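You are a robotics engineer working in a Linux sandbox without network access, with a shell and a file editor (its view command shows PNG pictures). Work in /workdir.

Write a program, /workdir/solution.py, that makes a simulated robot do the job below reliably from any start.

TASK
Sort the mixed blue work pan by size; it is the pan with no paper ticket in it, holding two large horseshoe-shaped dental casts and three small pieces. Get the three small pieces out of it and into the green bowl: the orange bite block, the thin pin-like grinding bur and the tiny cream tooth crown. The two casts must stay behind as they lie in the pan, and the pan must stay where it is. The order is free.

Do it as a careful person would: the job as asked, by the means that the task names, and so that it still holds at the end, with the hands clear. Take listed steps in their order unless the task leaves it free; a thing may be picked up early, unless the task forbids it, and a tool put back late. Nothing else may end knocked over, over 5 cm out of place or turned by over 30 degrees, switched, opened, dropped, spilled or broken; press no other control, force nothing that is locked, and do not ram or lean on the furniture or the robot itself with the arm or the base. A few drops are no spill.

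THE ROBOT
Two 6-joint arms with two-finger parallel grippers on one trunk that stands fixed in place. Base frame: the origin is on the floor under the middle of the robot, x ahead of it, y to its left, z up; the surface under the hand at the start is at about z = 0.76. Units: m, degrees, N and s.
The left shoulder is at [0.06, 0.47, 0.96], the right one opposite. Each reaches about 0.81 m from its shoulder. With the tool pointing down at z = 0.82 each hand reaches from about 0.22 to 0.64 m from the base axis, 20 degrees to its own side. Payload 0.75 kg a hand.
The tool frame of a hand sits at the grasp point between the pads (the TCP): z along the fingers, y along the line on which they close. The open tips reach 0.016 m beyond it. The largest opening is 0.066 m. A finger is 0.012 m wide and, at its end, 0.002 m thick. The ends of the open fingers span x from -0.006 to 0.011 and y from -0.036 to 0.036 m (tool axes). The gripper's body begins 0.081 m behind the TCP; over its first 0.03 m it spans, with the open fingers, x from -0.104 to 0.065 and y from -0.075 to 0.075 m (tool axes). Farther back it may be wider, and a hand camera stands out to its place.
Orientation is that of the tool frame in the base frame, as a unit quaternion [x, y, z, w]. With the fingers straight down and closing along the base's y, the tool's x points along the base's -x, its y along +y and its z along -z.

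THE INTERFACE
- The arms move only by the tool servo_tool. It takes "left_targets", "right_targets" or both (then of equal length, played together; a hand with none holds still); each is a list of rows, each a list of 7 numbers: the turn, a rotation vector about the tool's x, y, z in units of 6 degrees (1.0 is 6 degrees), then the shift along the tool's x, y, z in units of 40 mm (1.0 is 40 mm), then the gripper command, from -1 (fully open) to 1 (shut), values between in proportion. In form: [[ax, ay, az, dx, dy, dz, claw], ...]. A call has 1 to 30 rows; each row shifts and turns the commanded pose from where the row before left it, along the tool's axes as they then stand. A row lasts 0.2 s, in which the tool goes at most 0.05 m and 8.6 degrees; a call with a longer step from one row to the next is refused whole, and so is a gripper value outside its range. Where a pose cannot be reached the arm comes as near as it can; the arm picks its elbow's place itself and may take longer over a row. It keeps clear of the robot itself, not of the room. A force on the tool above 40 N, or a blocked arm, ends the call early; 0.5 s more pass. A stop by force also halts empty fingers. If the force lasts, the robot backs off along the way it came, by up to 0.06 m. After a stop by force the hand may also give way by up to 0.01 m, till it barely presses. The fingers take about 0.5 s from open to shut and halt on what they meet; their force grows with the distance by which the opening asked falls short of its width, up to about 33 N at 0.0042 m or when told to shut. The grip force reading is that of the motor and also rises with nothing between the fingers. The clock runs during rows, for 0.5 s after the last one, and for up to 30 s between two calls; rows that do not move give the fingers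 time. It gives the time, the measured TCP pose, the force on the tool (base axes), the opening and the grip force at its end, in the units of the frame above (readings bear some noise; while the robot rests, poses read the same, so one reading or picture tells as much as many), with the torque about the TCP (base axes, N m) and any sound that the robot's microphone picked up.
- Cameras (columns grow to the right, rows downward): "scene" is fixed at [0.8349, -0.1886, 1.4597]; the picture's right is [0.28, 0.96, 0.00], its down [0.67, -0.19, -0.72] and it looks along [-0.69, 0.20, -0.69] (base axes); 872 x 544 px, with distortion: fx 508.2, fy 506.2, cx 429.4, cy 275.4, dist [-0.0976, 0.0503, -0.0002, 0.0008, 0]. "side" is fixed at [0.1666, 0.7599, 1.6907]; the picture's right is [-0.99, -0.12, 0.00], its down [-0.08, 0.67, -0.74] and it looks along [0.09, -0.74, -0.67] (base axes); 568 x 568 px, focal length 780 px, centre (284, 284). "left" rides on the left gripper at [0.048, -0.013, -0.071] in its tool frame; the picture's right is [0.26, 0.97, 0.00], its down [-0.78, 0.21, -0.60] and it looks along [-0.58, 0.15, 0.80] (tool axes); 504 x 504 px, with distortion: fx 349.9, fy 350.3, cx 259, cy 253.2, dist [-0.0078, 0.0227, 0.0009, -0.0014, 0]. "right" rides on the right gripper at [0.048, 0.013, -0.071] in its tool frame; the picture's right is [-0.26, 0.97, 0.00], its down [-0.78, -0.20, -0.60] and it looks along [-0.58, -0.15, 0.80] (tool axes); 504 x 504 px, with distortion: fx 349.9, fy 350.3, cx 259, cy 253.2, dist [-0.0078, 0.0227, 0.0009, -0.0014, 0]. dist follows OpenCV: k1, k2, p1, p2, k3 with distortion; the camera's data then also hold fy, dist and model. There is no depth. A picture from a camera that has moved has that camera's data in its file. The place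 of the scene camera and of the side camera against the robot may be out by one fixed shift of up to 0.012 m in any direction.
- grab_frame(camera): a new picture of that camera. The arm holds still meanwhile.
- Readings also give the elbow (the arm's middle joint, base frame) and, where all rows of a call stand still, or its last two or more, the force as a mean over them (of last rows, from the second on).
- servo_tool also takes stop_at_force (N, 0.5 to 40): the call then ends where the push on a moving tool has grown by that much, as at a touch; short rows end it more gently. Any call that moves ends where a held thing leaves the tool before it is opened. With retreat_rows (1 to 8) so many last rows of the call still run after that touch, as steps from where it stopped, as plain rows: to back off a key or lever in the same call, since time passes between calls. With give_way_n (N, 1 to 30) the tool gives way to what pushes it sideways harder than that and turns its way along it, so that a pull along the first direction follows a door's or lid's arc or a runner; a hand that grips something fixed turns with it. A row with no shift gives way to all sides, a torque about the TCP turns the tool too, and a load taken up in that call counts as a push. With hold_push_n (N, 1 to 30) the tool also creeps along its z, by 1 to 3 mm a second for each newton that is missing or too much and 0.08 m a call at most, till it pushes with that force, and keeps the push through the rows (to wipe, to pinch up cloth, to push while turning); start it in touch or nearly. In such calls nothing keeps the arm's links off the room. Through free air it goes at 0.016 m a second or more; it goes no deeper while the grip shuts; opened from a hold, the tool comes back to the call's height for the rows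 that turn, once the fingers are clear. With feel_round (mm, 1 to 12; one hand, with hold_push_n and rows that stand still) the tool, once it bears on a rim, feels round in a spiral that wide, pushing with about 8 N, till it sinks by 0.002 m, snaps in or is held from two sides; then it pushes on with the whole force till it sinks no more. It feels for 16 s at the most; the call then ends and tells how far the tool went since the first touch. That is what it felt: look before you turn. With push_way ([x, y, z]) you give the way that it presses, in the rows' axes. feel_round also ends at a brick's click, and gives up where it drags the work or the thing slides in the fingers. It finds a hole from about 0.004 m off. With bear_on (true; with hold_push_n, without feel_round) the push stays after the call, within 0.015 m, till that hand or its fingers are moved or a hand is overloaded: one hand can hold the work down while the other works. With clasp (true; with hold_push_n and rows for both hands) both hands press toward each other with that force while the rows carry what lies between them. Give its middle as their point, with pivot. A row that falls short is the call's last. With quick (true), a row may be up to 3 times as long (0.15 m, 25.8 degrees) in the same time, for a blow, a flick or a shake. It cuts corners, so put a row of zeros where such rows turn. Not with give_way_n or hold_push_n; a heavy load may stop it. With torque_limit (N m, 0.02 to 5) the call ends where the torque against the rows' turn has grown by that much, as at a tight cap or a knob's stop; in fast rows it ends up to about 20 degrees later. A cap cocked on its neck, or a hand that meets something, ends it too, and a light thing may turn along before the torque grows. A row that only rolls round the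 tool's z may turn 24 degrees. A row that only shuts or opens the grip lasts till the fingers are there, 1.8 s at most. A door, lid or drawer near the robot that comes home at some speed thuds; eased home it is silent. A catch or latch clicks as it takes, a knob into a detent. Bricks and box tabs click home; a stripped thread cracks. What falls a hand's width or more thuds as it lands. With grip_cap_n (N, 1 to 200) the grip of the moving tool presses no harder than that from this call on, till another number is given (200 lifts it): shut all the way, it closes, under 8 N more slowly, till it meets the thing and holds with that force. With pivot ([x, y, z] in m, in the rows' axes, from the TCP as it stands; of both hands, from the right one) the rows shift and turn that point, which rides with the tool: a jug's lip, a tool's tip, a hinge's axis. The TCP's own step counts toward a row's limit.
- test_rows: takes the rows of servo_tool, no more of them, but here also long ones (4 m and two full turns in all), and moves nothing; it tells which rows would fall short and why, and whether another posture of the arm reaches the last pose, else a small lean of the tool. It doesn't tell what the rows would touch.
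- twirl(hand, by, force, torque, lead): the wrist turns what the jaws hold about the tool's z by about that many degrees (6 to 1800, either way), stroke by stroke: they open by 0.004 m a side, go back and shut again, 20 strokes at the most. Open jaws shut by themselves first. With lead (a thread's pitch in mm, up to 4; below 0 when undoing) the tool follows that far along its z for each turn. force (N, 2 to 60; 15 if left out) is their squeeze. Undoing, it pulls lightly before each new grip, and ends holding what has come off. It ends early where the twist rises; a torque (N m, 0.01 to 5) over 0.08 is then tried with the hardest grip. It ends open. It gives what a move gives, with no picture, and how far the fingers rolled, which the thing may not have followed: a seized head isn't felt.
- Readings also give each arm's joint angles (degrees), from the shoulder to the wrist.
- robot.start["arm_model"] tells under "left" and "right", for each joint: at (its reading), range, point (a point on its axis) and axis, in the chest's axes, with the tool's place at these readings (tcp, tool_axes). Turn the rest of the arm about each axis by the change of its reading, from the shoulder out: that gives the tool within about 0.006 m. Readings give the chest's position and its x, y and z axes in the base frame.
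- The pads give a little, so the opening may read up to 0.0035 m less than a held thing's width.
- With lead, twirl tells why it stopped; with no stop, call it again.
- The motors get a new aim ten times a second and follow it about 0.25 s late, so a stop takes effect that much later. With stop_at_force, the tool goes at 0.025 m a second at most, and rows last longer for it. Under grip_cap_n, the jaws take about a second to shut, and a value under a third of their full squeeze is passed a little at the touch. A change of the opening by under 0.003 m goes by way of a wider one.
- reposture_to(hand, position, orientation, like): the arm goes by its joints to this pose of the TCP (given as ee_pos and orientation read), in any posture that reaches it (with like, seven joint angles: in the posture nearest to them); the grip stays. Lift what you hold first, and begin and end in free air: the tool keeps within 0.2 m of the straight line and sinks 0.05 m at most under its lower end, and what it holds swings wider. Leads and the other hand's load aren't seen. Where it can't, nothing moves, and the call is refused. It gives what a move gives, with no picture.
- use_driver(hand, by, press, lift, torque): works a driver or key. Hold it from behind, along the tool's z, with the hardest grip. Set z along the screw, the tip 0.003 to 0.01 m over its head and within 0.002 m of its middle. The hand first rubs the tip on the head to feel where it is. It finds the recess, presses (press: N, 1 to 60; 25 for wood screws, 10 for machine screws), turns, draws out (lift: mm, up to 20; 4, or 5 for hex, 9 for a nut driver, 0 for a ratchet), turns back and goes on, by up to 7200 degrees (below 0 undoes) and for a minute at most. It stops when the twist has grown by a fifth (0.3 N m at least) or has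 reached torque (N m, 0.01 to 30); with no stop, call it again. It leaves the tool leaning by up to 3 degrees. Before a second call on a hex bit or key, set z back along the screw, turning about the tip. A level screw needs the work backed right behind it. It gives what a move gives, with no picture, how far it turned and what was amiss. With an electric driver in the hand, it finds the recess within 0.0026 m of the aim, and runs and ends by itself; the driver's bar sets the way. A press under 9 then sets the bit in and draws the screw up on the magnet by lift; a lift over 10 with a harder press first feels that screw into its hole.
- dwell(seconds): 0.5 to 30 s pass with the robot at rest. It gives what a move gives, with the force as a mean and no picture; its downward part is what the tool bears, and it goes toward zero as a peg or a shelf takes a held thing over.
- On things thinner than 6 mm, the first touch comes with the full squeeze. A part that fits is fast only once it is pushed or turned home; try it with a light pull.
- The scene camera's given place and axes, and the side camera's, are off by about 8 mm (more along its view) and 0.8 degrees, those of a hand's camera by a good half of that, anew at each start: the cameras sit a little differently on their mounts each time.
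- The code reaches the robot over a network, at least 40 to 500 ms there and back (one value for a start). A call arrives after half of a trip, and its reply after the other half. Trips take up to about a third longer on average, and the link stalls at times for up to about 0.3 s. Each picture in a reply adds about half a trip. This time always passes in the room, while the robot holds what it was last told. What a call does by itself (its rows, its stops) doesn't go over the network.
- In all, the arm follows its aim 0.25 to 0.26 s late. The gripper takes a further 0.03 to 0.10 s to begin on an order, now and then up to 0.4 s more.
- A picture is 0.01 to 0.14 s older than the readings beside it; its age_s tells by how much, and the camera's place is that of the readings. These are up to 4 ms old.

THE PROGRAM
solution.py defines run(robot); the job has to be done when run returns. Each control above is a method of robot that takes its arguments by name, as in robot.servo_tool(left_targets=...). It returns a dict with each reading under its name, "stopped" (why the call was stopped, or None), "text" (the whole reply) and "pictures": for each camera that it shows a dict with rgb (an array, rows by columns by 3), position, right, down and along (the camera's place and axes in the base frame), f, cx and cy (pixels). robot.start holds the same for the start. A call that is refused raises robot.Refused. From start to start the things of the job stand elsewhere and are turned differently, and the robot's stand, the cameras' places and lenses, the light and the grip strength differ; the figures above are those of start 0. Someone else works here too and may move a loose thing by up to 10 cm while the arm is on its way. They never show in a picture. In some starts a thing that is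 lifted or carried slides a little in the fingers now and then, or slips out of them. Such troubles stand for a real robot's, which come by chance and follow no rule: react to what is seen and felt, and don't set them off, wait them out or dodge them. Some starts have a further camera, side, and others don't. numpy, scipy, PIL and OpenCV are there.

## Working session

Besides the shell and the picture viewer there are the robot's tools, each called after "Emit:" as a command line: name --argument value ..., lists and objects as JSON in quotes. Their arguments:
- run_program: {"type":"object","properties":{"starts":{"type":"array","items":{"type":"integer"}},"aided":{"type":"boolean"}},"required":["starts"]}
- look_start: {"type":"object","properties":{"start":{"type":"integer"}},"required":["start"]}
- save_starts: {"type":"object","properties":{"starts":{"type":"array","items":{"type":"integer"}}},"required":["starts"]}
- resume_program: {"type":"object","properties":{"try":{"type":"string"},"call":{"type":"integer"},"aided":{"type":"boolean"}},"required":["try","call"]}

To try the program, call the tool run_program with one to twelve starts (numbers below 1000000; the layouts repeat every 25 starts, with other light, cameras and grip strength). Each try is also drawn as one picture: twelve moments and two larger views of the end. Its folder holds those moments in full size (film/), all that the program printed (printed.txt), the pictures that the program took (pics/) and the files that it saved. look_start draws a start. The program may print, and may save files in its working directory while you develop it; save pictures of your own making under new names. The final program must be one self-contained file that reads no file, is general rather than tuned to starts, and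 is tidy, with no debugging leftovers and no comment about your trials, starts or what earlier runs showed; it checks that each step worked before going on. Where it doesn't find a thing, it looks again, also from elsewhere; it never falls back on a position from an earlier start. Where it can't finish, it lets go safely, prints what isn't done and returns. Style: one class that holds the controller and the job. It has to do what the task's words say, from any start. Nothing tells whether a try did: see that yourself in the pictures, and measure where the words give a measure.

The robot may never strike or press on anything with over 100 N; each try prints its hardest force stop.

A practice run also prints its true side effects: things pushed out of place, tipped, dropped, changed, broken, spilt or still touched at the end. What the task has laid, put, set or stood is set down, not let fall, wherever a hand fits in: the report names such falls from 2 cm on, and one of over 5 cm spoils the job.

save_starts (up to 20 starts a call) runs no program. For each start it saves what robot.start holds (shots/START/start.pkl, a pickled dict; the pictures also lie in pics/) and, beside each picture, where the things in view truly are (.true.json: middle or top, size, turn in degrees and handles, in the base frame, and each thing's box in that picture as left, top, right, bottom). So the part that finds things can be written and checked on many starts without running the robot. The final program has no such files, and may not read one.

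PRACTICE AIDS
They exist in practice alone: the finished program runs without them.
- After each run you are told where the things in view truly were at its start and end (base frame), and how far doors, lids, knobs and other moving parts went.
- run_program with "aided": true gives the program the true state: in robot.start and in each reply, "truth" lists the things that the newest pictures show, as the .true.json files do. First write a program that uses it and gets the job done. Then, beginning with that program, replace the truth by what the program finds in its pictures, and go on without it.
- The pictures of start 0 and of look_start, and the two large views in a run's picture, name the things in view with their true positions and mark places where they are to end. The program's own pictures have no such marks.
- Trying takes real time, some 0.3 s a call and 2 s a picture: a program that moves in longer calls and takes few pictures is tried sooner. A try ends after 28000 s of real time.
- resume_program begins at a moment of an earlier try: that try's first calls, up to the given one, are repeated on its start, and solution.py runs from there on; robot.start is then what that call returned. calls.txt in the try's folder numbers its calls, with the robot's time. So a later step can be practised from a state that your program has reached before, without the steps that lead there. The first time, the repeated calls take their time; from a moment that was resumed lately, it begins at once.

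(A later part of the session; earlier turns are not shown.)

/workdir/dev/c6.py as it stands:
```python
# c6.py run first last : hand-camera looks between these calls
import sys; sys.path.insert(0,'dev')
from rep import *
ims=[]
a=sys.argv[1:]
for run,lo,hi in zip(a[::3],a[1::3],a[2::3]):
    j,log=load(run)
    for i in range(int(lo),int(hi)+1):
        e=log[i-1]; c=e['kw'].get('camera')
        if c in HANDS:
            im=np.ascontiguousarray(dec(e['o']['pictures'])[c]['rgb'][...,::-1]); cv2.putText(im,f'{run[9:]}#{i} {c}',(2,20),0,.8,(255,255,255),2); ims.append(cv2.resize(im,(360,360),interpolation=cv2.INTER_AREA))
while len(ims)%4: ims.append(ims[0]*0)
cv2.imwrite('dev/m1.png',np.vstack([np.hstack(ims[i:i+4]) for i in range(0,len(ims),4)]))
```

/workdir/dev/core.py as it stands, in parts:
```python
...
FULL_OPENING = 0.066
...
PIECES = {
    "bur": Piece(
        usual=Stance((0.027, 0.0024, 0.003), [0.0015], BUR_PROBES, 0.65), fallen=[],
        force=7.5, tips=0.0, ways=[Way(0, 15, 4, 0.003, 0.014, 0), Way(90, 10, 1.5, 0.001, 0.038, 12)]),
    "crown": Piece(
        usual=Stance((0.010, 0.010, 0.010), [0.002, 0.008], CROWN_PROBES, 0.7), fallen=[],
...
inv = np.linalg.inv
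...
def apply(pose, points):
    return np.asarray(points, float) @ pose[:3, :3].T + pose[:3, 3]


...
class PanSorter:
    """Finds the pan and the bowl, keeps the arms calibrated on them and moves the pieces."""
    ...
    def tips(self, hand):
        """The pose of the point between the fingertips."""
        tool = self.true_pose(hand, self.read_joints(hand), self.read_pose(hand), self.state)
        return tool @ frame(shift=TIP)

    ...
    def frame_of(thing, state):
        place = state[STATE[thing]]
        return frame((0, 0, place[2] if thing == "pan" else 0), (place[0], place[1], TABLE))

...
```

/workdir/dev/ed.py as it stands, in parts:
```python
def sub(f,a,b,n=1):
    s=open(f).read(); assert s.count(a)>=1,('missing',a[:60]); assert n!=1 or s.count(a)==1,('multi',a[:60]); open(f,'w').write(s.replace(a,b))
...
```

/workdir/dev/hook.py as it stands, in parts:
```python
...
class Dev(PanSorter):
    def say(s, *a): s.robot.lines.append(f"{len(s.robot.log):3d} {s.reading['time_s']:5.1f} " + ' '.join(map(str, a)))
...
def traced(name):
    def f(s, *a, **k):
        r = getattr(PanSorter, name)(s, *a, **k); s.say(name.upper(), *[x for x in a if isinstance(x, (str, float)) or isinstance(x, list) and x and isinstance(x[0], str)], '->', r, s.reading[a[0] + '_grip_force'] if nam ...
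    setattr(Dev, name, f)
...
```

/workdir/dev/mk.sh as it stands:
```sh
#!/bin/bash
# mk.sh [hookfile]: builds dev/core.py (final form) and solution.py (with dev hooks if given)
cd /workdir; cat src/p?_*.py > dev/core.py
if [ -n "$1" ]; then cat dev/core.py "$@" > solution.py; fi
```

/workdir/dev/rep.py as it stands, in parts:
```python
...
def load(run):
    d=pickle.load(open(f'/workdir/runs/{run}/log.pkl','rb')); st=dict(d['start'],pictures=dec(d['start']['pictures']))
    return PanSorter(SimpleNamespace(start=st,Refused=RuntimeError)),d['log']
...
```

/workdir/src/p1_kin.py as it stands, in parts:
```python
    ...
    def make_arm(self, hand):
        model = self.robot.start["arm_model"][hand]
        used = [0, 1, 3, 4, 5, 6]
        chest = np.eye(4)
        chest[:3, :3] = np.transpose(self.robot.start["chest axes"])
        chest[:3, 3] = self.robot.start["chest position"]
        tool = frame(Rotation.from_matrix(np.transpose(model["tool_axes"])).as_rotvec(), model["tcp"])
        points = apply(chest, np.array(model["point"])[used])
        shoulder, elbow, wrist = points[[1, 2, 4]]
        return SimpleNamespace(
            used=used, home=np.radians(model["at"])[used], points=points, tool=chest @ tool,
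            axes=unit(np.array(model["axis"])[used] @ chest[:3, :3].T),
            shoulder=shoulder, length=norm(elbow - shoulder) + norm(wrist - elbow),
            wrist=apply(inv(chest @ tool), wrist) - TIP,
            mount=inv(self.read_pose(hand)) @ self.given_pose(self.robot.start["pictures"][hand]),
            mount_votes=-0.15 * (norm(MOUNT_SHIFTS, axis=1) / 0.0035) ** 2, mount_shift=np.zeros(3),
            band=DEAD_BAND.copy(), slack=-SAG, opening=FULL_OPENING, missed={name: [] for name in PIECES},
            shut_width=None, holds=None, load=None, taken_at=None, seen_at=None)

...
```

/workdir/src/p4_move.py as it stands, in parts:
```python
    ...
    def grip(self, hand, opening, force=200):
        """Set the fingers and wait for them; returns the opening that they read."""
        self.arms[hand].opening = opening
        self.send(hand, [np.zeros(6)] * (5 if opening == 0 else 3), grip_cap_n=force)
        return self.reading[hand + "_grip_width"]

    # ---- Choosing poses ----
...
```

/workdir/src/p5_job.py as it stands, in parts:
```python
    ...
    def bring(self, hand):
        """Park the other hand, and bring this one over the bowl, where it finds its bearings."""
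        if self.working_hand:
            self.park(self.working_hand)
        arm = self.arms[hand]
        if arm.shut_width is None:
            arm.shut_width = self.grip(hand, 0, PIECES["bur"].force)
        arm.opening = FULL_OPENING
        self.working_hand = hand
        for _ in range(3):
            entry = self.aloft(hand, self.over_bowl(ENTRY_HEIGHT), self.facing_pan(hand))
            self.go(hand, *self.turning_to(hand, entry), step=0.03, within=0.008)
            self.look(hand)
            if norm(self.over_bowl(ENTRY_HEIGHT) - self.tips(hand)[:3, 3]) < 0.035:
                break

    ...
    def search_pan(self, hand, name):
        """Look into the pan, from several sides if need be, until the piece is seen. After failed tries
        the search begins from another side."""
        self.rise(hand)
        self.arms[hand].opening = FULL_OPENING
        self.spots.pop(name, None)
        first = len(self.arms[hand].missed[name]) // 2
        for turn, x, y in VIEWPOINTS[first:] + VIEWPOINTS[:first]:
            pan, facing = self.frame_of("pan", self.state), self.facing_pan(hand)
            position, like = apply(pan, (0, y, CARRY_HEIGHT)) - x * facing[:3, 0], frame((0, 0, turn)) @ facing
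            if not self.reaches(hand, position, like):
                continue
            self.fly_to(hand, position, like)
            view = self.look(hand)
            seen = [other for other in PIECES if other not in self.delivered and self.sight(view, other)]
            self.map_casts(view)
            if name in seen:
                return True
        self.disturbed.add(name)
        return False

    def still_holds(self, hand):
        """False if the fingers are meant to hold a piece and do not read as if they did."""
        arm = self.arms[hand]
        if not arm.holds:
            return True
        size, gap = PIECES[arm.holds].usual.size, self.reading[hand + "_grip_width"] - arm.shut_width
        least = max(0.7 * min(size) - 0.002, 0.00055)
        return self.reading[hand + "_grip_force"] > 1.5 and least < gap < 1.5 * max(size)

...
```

```bash
cd /workdir; export OMP_NUM_THREADS=1; python - <<'E'
import pickle
for r in ('61','53','52','80'):
    R=pickle.load(open(f'runs/019_start{r}/pinch.pkl','rb')); print(r)
    for x in R:
        if r=='61' or not x['ok']: print('  ',x['call'],x['v'],'ok' if x['ok'] else 'F ',x['soft'] and tuple(map(float,x['soft'])),tuple(map(float,x['pinch'])),'drag %.0f'%x['drag'])
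    print('  drag',[round(sum(x['drag'] for x in R if x['v']==v)/sum(x['v']==v for x in R),1) for v in range(3)])
E
```

```text
61
   33 0 F  None (0.001, 33.1, 0.4) drag 3
   58 1 F  (0.0009, 33.6, -0.0) (0.0009, 32.5, -0.1) drag 1
   83 2 F  (0.0008, 33.3, -0.1) (0.0008, 33.0, -0.1) drag 1
   114 0 ok None (0.0019, 7.9, -0.2) drag 6
   137 1 F  (0.0012, 33.0, -0.2) (0.0017, 8.3, -0.1) drag 3
   166 2 F  (0.0, 26.0, 0.1) (0.0, 26.0, -0.0) drag 0
   197 0 ok None (0.0026, 5.9, 0.0) drag 2
   218 1 F  (0.001, 32.7, -0.4) (0.0016, 8.5, -0.4) drag 0
   245 2 F  (0.0007, 32.9, -0.1) (0.0016, 9.1, 0.0) drag 0
   268 0 F  None (0.0014, 7.4, -0.3) drag 3
   293 1 F  (0.0008, 32.6, 0.1) (0.0008, 33.3, 0.1) drag 0
   317 2 F  (0.001, 32.6, -0.1) (0.0016, 8.6, -0.1) drag 2
   339 0 F  None (0.0013, 14.0, -0.0) drag 0
   365 1 F  (0.001, 33.6, 0.3) (0.0017, 8.5, 0.2) drag 1
   391 2 F  (0.0011, 33.8, -0.2) (0.0015, 8.4, -0.1) drag 1
   412 0 F  None (0.0013, 17.0, -0.7) drag 2
   436 1 F  (0.0009, 33.0, -0.2) (0.0013, 8.3, -0.1) drag 1
   463 2 F  (0.0, 25.7, 0.1) (0.0, 25.9, 0.1) drag 1
   495 0 ok None (0.0264, 5.1, 0.3) drag 2
   528 1 ok (0.0251, 33.3, -0.0) (0.0257, 7.9, -0.0) drag 1
   558 2 ok (0.0256, 32.9, -0.2) (0.0255, 8.6, -0.1) drag 5
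   585 0 ok None (0.0256, 7.9, 0.1) drag 4
   613 1 ok (0.0024, 33.0, -0.1) (0.0029, 8.1, -0.1) drag 9
   644 2 F  (0.0011, 33.4, 0.1) (0.0012, 9.0, 0.0) drag 1
   677 0 ok None (0.0019, 8.3, 0.2) drag 5
   698 1 F  (0.0009, 32.8, -0.0) (0.0016, 8.2, 0.1) drag 1
   723 2 F  (0.0, 25.1, -0.0) (0.0, 25.7, -0.1) drag 1
   747 0 F  None (0.0013, 19.6, -0.3) drag 0
   781 1 ok (0.0015, 33.0, -0.8) (0.0019, 7.1, -0.9) drag 1
   805 2 F  (0.0011, 33.1, 0.0) (0.0013, 8.2, 0.3) drag 0
   829 0 F  None (0.0017, 5.4, -0.3) drag 1
   860 1 ok (0.0017, 33.0, 0.0) (0.0022, 9.3, 0.2) drag 1
   881 2 F  (0.0, 25.8, 3.9) (0.0, 25.5, 3.8) drag 1
   903 0 F  None (0.0013, 12.9, -0.1) drag 1
   928 1 F  (0.0007, 32.7, -0.2) (0.0017, 8.7, -0.2) drag 1
   955 2 F  (0.0009, 32.9, -0.0) (0.0017, 8.0, -0.0) drag 1
  drag [np.float64(2.5), np.float64(1.8), np.float64(1.3)]
53
   308 2 F  (0.0, 26.2, 0.9) (0.0, 25.5, 1.1) drag 1
   333 0 F  None (0.0001, 6.8, 2.3) drag 1
   540 0 F  None (0.0, 9.9, -0.8) drag 1
   565 1 F  (0.0003, 25.9, -3.1) (0.0003, 25.3, -3.0) drag 1
   596 2 F  (0.0, 24.0, 0.2) (0.0, 23.7, 0.4) drag 1
  drag [np.float64(2.2), np.float64(3.4), np.float64(1.9)]
52
   151 1 F  (0.0, 24.6, -0.2) (0.0, 24.5, -0.2) drag 0
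   234 1 F  (0.0003, 0.1, 2.3) (0.0003, 0.1, 2.4) drag 1
   323 1 F  (0.0003, 26.2, -0.2) (0.0003, 25.7, -0.2) drag 4
   348 2 F  (0.0002, 25.4, 0.0) (0.0002, 25.5, 0.0) drag 1
   742 1 F  (0.0, 25.3, 0.0) (0.0, 25.5, -0.1) drag 5
   939 2 F  (0.0023, 33.4, 0.3) (0.0, 25.1, 3.7) drag 1
  drag [np.float64(4.1), np.float64(3.1), np.float64(1.8)]
80
   527 2 F  (0.0001, 19.6, 3.2) (0.0001, 19.4, 3.2) drag 1
  drag [np.float64(4.4), np.float64(3.7), np.float64(3.4)]
```

```bash
cd /workdir; export OMP_NUM_THREADS=1; grep "GRIP\|PICK\|STOP" runs/019_start61/trace.txt | head -14; for r in runs/01[3-9]*; do grep -h "GRIP .* 7.5" $r/trace.txt | head -1 | awk -v r=$r '{printf "%s %s %s | ", substr(r,6), $7,$8}'; done; echo; python - <<'E'
import pickle,glob,numpy as np
# widths read whenever shut and empty, and when shut on the bur
for r in sorted(glob.glob('runs/019*'))+sorted(glob.glob('runs/018*')):
    L=pickle.load(open(r+'/log.pkl','rb'))['log']; E=[];B=[]
    for e in L:
        if e['call']!='servo_tool': continue
        h='left' if 'left_targets' in e['kw'] else 'right'
        if e['kw'][h+'_targets'][-1][6]==1:
            (B if e['holds'][h]=='bur' else E).append((e['o'][h+'_grip_width']*1e3,e['o'][h+'_grip_force']))
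    B=np.array(B); print(r, 'bur held: w',np.percentile(B[:,0],[0,5,25,50,75]).round(1),'F',np.percentile(B[:,1],[0,5,50,95]).round(1), 'empty',[(round(a,1),round(b)) for a,b in E if a<.6][:12])
E
```

```text
  7  18.4 GRIP left 7.5 -> 0.0012 0.0
 31  60.5 GRIP left 7.5 -> 0.001 33.1
 32  61.9 GRIP left 0.014 -> 0.0138 0.0
 32  61.9 PICK bur left -> False 
 54  98.0 GRIP left 0.0045 -> 0.004 0.0
 55  99.2 GRIP left 0.0007 -> 0.0009 33.6
 56 100.8 GRIP left 7.5 -> 0.0009 32.5
 57 102.2 GRIP left 0.014 -> 0.0141 0.1
 57 102.2 PICK bur left -> False 
 79 138.0 GRIP left 0.0045 -> 0.0049 0.0
 80 139.4 GRIP left 0.0007 -> 0.0008 33.3
 81 141.0 GRIP left 7.5 -> 0.0008 33.0
 82 142.5 GRIP left 0.014 -> 0.0139 0.1
 82 142.5 PICK bur left -> False 
013_start14 0.0002 0.1 | 013_start15 0.0001 0.1 | 013_start16 0.0002 0.0 | 013_start27 0.0 25.5 | 014_start28 0.0004 0.1 | 014_start29 0.0 0.0 | 014_start30 0.0001 0.1 | 014_start32 0.0001 25.2 | 015_start51 0.0002 0.1 | 015_start52 0.0001 25.7 | 015_start53 0.0002 25.8 | 015_start54 0.0 16.5 | 015_start55 0.0 0.0 | 015_start56 0.0 22.8 | 016_start53 0.0003 25.9 | 016_start57 0.0 21.6 | 016_start58 0.0009 0.1 | 016_start59 0.0 25.6 | 016_start60 0.0003 0.1 | 016_start61 0.001 0.0 | 016_start62 0.0005 0.1 | 016_start63 0.0 0.0 | 016_start64 0.0002 0.0 | 016_start65 0.0001 20.0 | 017_start66 0.0 16.5 | 017_start67 0.0 16.0 | 017_start68 0.0008 0.1 | 017_start76 0.0003 0.1 | 017_start77 0.0001 0.0 | 018_start67 0.0003 16.2 | 018_start77 0.0001 0.0 | 018_start78 0.0001 0.0 | 018_start79 0.0 0.1 | 018_start80 0.0 0.1 | 018_start81 0.0 13.5 | 019_start52 0.0001 25.7 | 019_start53 0.0003 25.9 | 019_start61 0.0012 0.0 | 019_start80 0.0 0.1 | 
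runs/019_start52 bur held: w [0.  0.8 1.5 1.7 2.4] F [ 0.   6.   8.5 20.7] empty [(0.1, 26), (0.0, 24), (0.3, 0), (0.3, 26), (0.2, 26), (0.0, 26), (0.0, 25)]
runs/019_start53 bur held: w [1.1 1.1 1.5 2.7 2.9] F [ 7.8  8.1  8.6 14.9] empty [(0.3, 26), (0.0, 26), (0.1, 7), (0.0, 10), (0.3, 25), (0.0, 24)]
runs/019_start61 bur held: w [ 1.8  1.8  1.9  2.9 25.6] F [4.4 4.6 8.1 8.9] empty [(0.0, 26), (0.0, 26), (0.0, 26), (0.0, 26)]
runs/019_start80 bur held: w [1.1 1.3 1.5 1.7 1.8] F [6.1 7.1 8.6 9.1] empty [(0.0, 0), (0.1, 19)]
runs/018_start67 bur held: w [0.  0.  1.5 1.5 1.5] F [ 8.1  8.2  8.7 16.4] empty [(0.3, 16), (0.1, 12), (0.1, 14), (0.1, 14), (0.1, 0), (0.1, 0)]
runs/018_start77 bur held: w [0.  0.  1.5 1.5 1.5] F [ 7.9  8.   8.5 25.2] empty [(0.1, 0), (0.0, 5), (0.0, 5), (0.0, 16), (0.0, 15)]
runs/018_start78 bur held: w [0.  0.  0.  1.4 2.9] F [8.5 8.5 8.9 9.2] empty [(0.1, 0), (0.0, 0), (0.0, 0), (0.0, 0), (0.0, 21), (0.0, 21)]
runs/018_start79 bur held: w [0.1 0.1 0.1 1.7 1.7] F [ 7.9  7.9  8.2 21.7] empty [(0.0, 0), (0.0, 16), (0.0, 16), (0.1, 24), (0.1, 24)]
runs/018_start80 bur held: w [0.  0.  1.5 1.5 1.5] F [ 6.6  6.7  7.1 19.6] empty [(0.0, 0), (0.0, 20), (0.0, 20), (0.0, 20), (0.0, 20), (0.0, 15), (0.1, 0), (0.1, 0), (0.1, 0), (0.0, 10), (0.0, 10), (0.0, 10)]
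runs/018_start81 bur held: w [0.  0.  2.  2.9 2.9] F [ 0.   3.7  9.1 17.2] empty [(0.0, 14), (0.1, 0), (0.1, 0), (0.0, 5), (0.0, 5), (0.0, 21), (0.0, 21), (0.0, 20)]
```

```bash
cd /workdir; export OMP_NUM_THREADS=1; grep -B3 -A2 "STOP.*force" runs/019_start52/trace.txt | cut -c1-150; for r in 53 80; do echo == $r; grep "plan\|PICK\|LINE_UP\|SEARCH\|sight bur\|sight crown" runs/019_start$r/trace.txt | tail -26 | cut -c1-120; done;  python dev/c6.py 019_start53 596 599 019_start80 524 540
```

```text
229 332.3   cr r z4.3 ask [ 0.0  0.0 -1.5] got [ 0.2  0.2 -0.1] F [-8 -5 12] w 0.0141
229 332.3 LOWER right 0.008 -> True 
230 333.7 GRIP right 0.0045 -> 0.0036 0.0
231 333.7 STOP stopped in row 1 (right hand): the force on the tool passed its limit at 40 N (the readings are from after the stop); the commanded pos
231 334.6 GRIP right 0.0007 -> 0.0003 0.1
232 336.2 GRIP right 7.5 -> 0.0003 0.1
== 53
545 849.0   sight bur True [-6.8 95.0] m0.82 h3 err [ 0.9 -1.7]
547 853.9   sight bur True [-7.1 95.6] m0.85 h3 err [ 0.6 -1.1]
554 864.2   sight bur True [-8.0 96.2] m0.66 h3 err [-0.3 -0.5]
554 864.2 LINE_UP bur right -> True 
564 879.6 PICK bur right -> False 
568 888.1   sight bur True [-6.2 96.0] m0.78 h3 err [-1.0 -2.8]
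568 888.1   sight crown True [  31.6  155.3] m0.85 h10 err [-0.3 -0.6]
568 888.1 SEARCH_PAN right bur -> True 
568 888.1   plan bur right 0.038 0.0 [ 82.0 -35.0   2.0] cost 34.4 room 3 st 0.948
570 899.5   sight bur True [-5.1 96.7] m0.79 h3 err [ 0.1 -2.1]
573 906.2   sight bur True [-4.9 96.9] m0.82 h3 err [ 0.3 -2.0]
580 916.2   sight bur True [-4.9 96.9] m0.85 h3 err [ 0.3 -1.9]
580 916.2 LINE_UP bur right -> True 
595 937.1 PICK bur right -> False 
599 944.7   sight bur True [-15.8 101.0] m0.73 h3 err [-0.4 -3.3]
599 944.7   sight crown True [  31.6  155.0] m0.85 h10 err [-1.3 -0.9]
599 944.7 SEARCH_PAN right bur -> True 
601 953.3   sight bur True [-16.0 100.8] m0.77 h3 err [-0.5 -3.5]
601 953.3   sight crown True [  31.7  155.1] m0.85 h10 err [-1.2 -0.8]
601 953.3 SEARCH_PAN right bur -> True 
603 963.2   sight bur True [-15.8 100.9] m0.69 h3 err [-0.3 -3.4]
603 963.2   sight crown True [  31.8  155.0] m0.84 h10 err [-1.1 -0.9]
603 963.2 SEARCH_PAN right bur -> True 
605 972.2   sight bur True [-15.9 100.8] m0.70 h3 err [-0.4 -3.6]
605 972.2   sight crown True [  31.6  155.2] m0.85 h10 err [-1.2 -0.8]
605 972.2 SEARCH_PAN right bur -> True 
== 80
537 764.5   sight crown False False False err False
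539 772.5   sight bur False False False err False
539 772.5   sight crown True [   3.4  117.1] m0.76 h10 err [ 2.4  2.4]
541 782.5   sight bur False False False err False
541 782.5   sight crown False False False err False
543 791.6   sight bur False False False err False
543 791.6   sight crown True [   2.1  113.4] m0.56 h10 err [ 1.1 -1.3]
543 791.6 SEARCH_PAN left bur -> False 
546 803.3   sight bur False False False err False
546 803.3   sight crown True [   2.6  115.7] m0.66 h10 err [ 1.6  1.0]
548 811.9   sight bur False False False err False
548 811.9   sight crown True [   3.2  116.7] m0.83 h10 err [ 2.2  2.0]
550 823.1   sight bur False False False err False
550 823.1   sight crown False False False err False
552 832.6   sight bur False False False err False
552 832.6   sight crown True [   1.3  113.2] m0.55 h10 err [ 0.3 -1.5]
552 832.6 SEARCH_PAN left bur -> False 
554 843.7   sight bur False False False err False
554 843.7   sight crown True [   2.0  116.3] m0.58 h10 err [ 1.0  1.5]
556 851.7   sight bur False False False err False
556 851.7   sight crown True [   3.1  116.9] m0.83 h10 err [ 2.1  2.1]
558 861.3   sight bur False False False err False
558 861.3   sight crown False False False err False
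560 870.0   sight bur False False False err False
560 870.0   sight crown True [   2.2  113.6] m0.47 h10 err [ 1.2 -1.1]
560 870.0 SEARCH_PAN left bur -> False 
```

View /workdir/dev/m1.png

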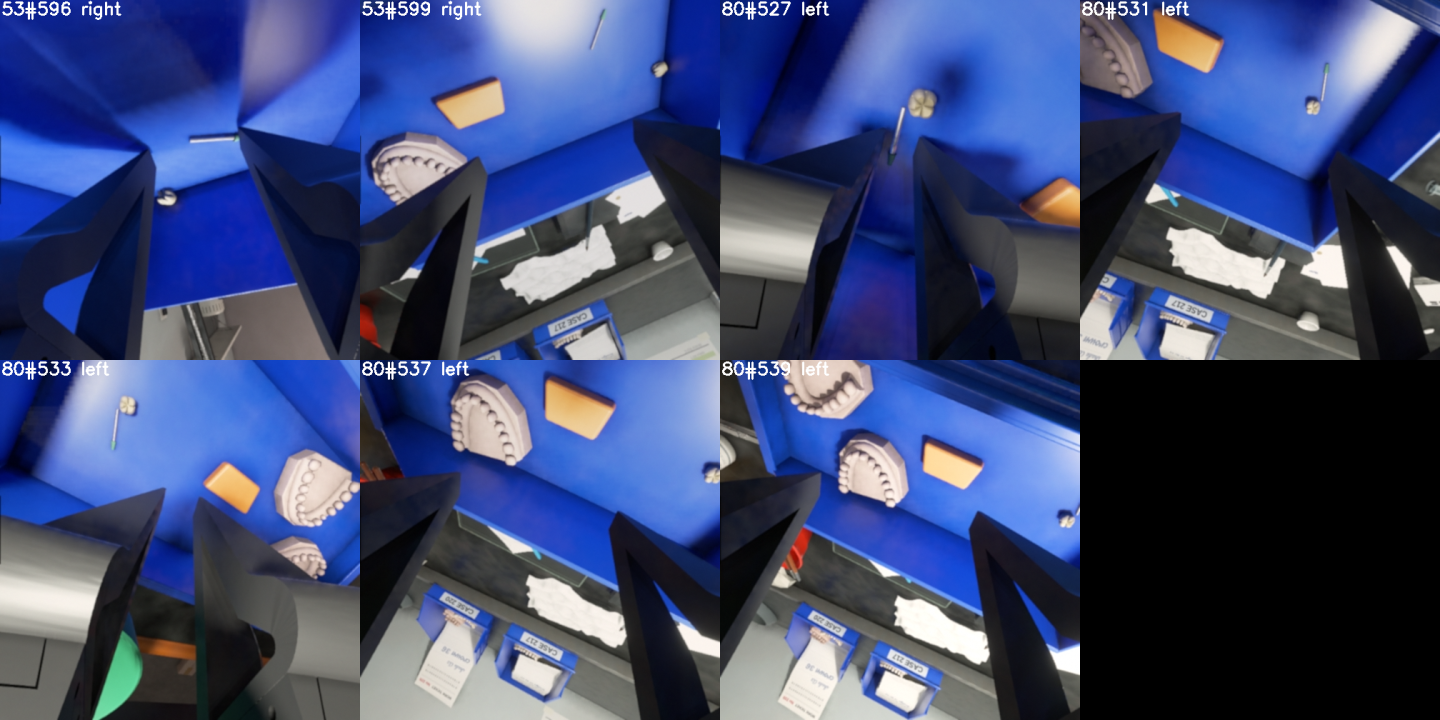

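```bash
cd /workdir; export OMP_NUM_THREADS=1; cat > /tmp/e.py <<'E'
import sys; sys.path.insert(0,'dev')
from ed import *
f='src/p5_job.py'
sub(f,'''        arm = self.arms[hand]
        if arm.shut_width is None:
            arm.shut_width = self.grip(hand, 0, PIECES["bur"].force)
        arm.opening = FULL_OPENING
''','''        self.arms[hand].opening = FULL_OPENING
''')
sub(f,'''self.reading[hand + "_grip_width"] - arm.shut_width''','''self.reading[hand + "_grip_width"]''')
sub('src/p1_kin.py','shut_width=None, ','')
sub('src/p4_move.py','''        """Set the fingers and wait for them; returns the opening that they read."""''','''        """Set the fingers and wait for them."""''')
sub('src/p4_move.py','''grip_cap_n=force)
        return self.reading[hand + "_grip_width"]
''','''grip_cap_n=force)
''')
sub('dev/hook.py',"s.reading[a[0] + '_grip_force'] if name == 'grip' else ''","'%s %s' % (s.reading[a[0] + '_grip_width'], s.reading[a[0] + '_grip_force']) if name == 'grip' else ''")
E
python /tmp/e.py; dev/mk.sh; sed -n '/^527 /,/^543 /p' runs/019_start80/trace.txt | grep -v "look {\|block" | cut -c1-130 | head -30; python dev/c6.py 019_start80 534 543;python - <<'E'
import pickle,glob,numpy as np
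E=[]
for r in sorted(glob.glob('runs/01[2-9]*')):
    L=pickle.load(open(r+'/log.pkl','rb'))['log']
    for e in L:
        if e['call']!='servo_tool': continue
        h='left' if 'left_targets' in e['kw'] else 'right'
        if e['kw'][h+'_targets'][-1][6]==1 and e['o'][h+'_grip_force']>1.5: E.append(e['o'][h+'_grip_width']*1e4)
print(np.bincount(np.round(E).astype(int))[:20])
E
```

```text
528 731.3   mv l search_pan/rise/go z103.4 err [-1.9  2.1 -4.1] rot1.1 F [ 23 -25  -1] w 0.0141
529 732.5   mv l search_pan/rise/go z103.9 err [-0.7  0.7 -3.6] rot0.6 F [ 12 -13  -3] w 0.0141
530 738.4   mv l search_pan/fly_to/go z109.3 err [-1.6  1.4 -2.8] rot0.7 F [ 18 -20  -2] w 0.0655
531 738.4   sight bur True [-14.4  57.0] m0.83 h3 err [  2.5 -56.9]
531 738.4   sight crown True [  4.7  57.2] m0.89 h10 err [  3.7 -57.5]
531 738.4 SEARCH_PAN left bur -> True 
531 738.4   plan bur left 0.014 0.0 [-163.0    5.0    4.0] cost 4.3 room 10 st 0.929
532 751.3   mv l pick/line_up/fly_to/go z105.4 err [-0.1 -1.2 -2.2] rot0.2 F [ 23 -24  -1] w 0.0141
535 751.3   locate pan True [  5.6 -57.9 -59.4] cpu 2.7
535 751.3 MOVED False pan [  5.6 -57.9 -59.4]
535 751.3 SURVEY_BENCH ['pan'] -> True 
535 751.3   sight bur True [-17.6 114.0] m0.80 h3 err [-0.6  0.2]
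535 751.3 LINE_UP bur left -> False 
535 751.3 PICK bur left -> False 
536 764.5   mv l search_pan/fly_to/go z114.1 err [ 0.7  1.8 -4.6] rot0.5 F [ 0  1  5] w 0.0661
537 764.5   sight bur False False False err False
537 764.5   sight crown False False False err False
538 772.5   mv l search_pan/fly_to/go z120.1 err [ 1.6 -0.9  2.0] rot0.2 F [ -2   3 -10] w 0.0661
539 772.5   sight bur False False False err False
539 772.5   sight crown True [   3.4  117.1] m0.76 h10 err [ 2.4  2.4]
540 782.5   mv l search_pan/fly_to/go z111.0 err [ 0.2  0.1 -4.6] rot0.2 F [ 6 -8  6] w 0.0661
541 782.5   sight bur False False False err False
541 782.5   sight crown False False False err False
542 791.6   mv l search_pan/fly_to/go z114.1 err [ 0.3 -0.4  1.9] rot0.3 F [ 11 -13  -5] w 0.0661
[ 82  25   5  14   0   1   0   9  37  32 126  70 110 102 148 278  96 168
 113  80]
```

View /workdir/dev/m1.png

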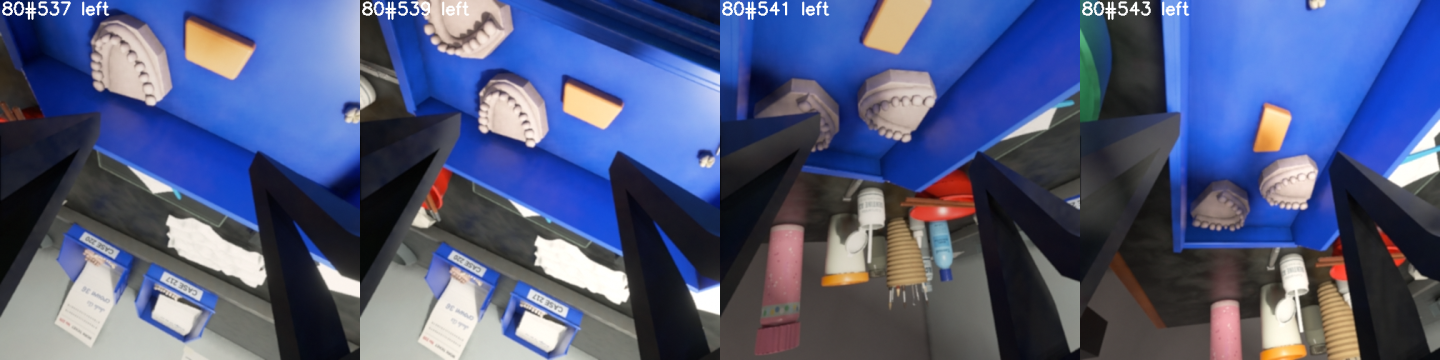

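```bash
cd /workdir; export OMP_NUM_THREADS=1; cat > dev/hook_slip2.py <<'E'

# ---- practice: let the block go three times on its way, as if it had slipped out ----
def send(s, hand, rows, **kw):
    st = [f.name for f in traceback.extract_stack()]; a = s.arms[hand]
    rng = s.__dict__.setdefault('srng', np.random.default_rng(int(abs(s.robot.start['left_ee_pos'][0]) * 1e4) + 1)); done = s.__dict__.setdefault('dropped', [])
    if a.holds == 'bite block' and len(done) < 3 and 'put' in st and 'move' in st and len(rows) > 3:
        done.append(1); k = int(rng.integers(1, max(2, .6 * len(rows))))
        PanSorter.send(s, hand, rows[:k]); w = s.reading[hand + '_grip_width']; t = s.tips(hand)[:3, 3]
        a.opening = w + rng.uniform(.004, .01); PanSorter.send(s, hand, [rows[k]] ); a.opening = 0; PanSorter.send(s, hand, [np.zeros(6)] * 5)
        s.say('FAKESLIP False', apply(inv(s.frame_of('pan', s.state)), t) * 1e3)
        return PanSorter.send(s, hand, rows[k + 1:])
    return PanSorter.send(s, hand, rows, **kw)
Dev.send = send
NSHOW = 0
E
dev/mk.sh dev/hook.py dev/hook_slip2.py
```

```text
(no output)
```

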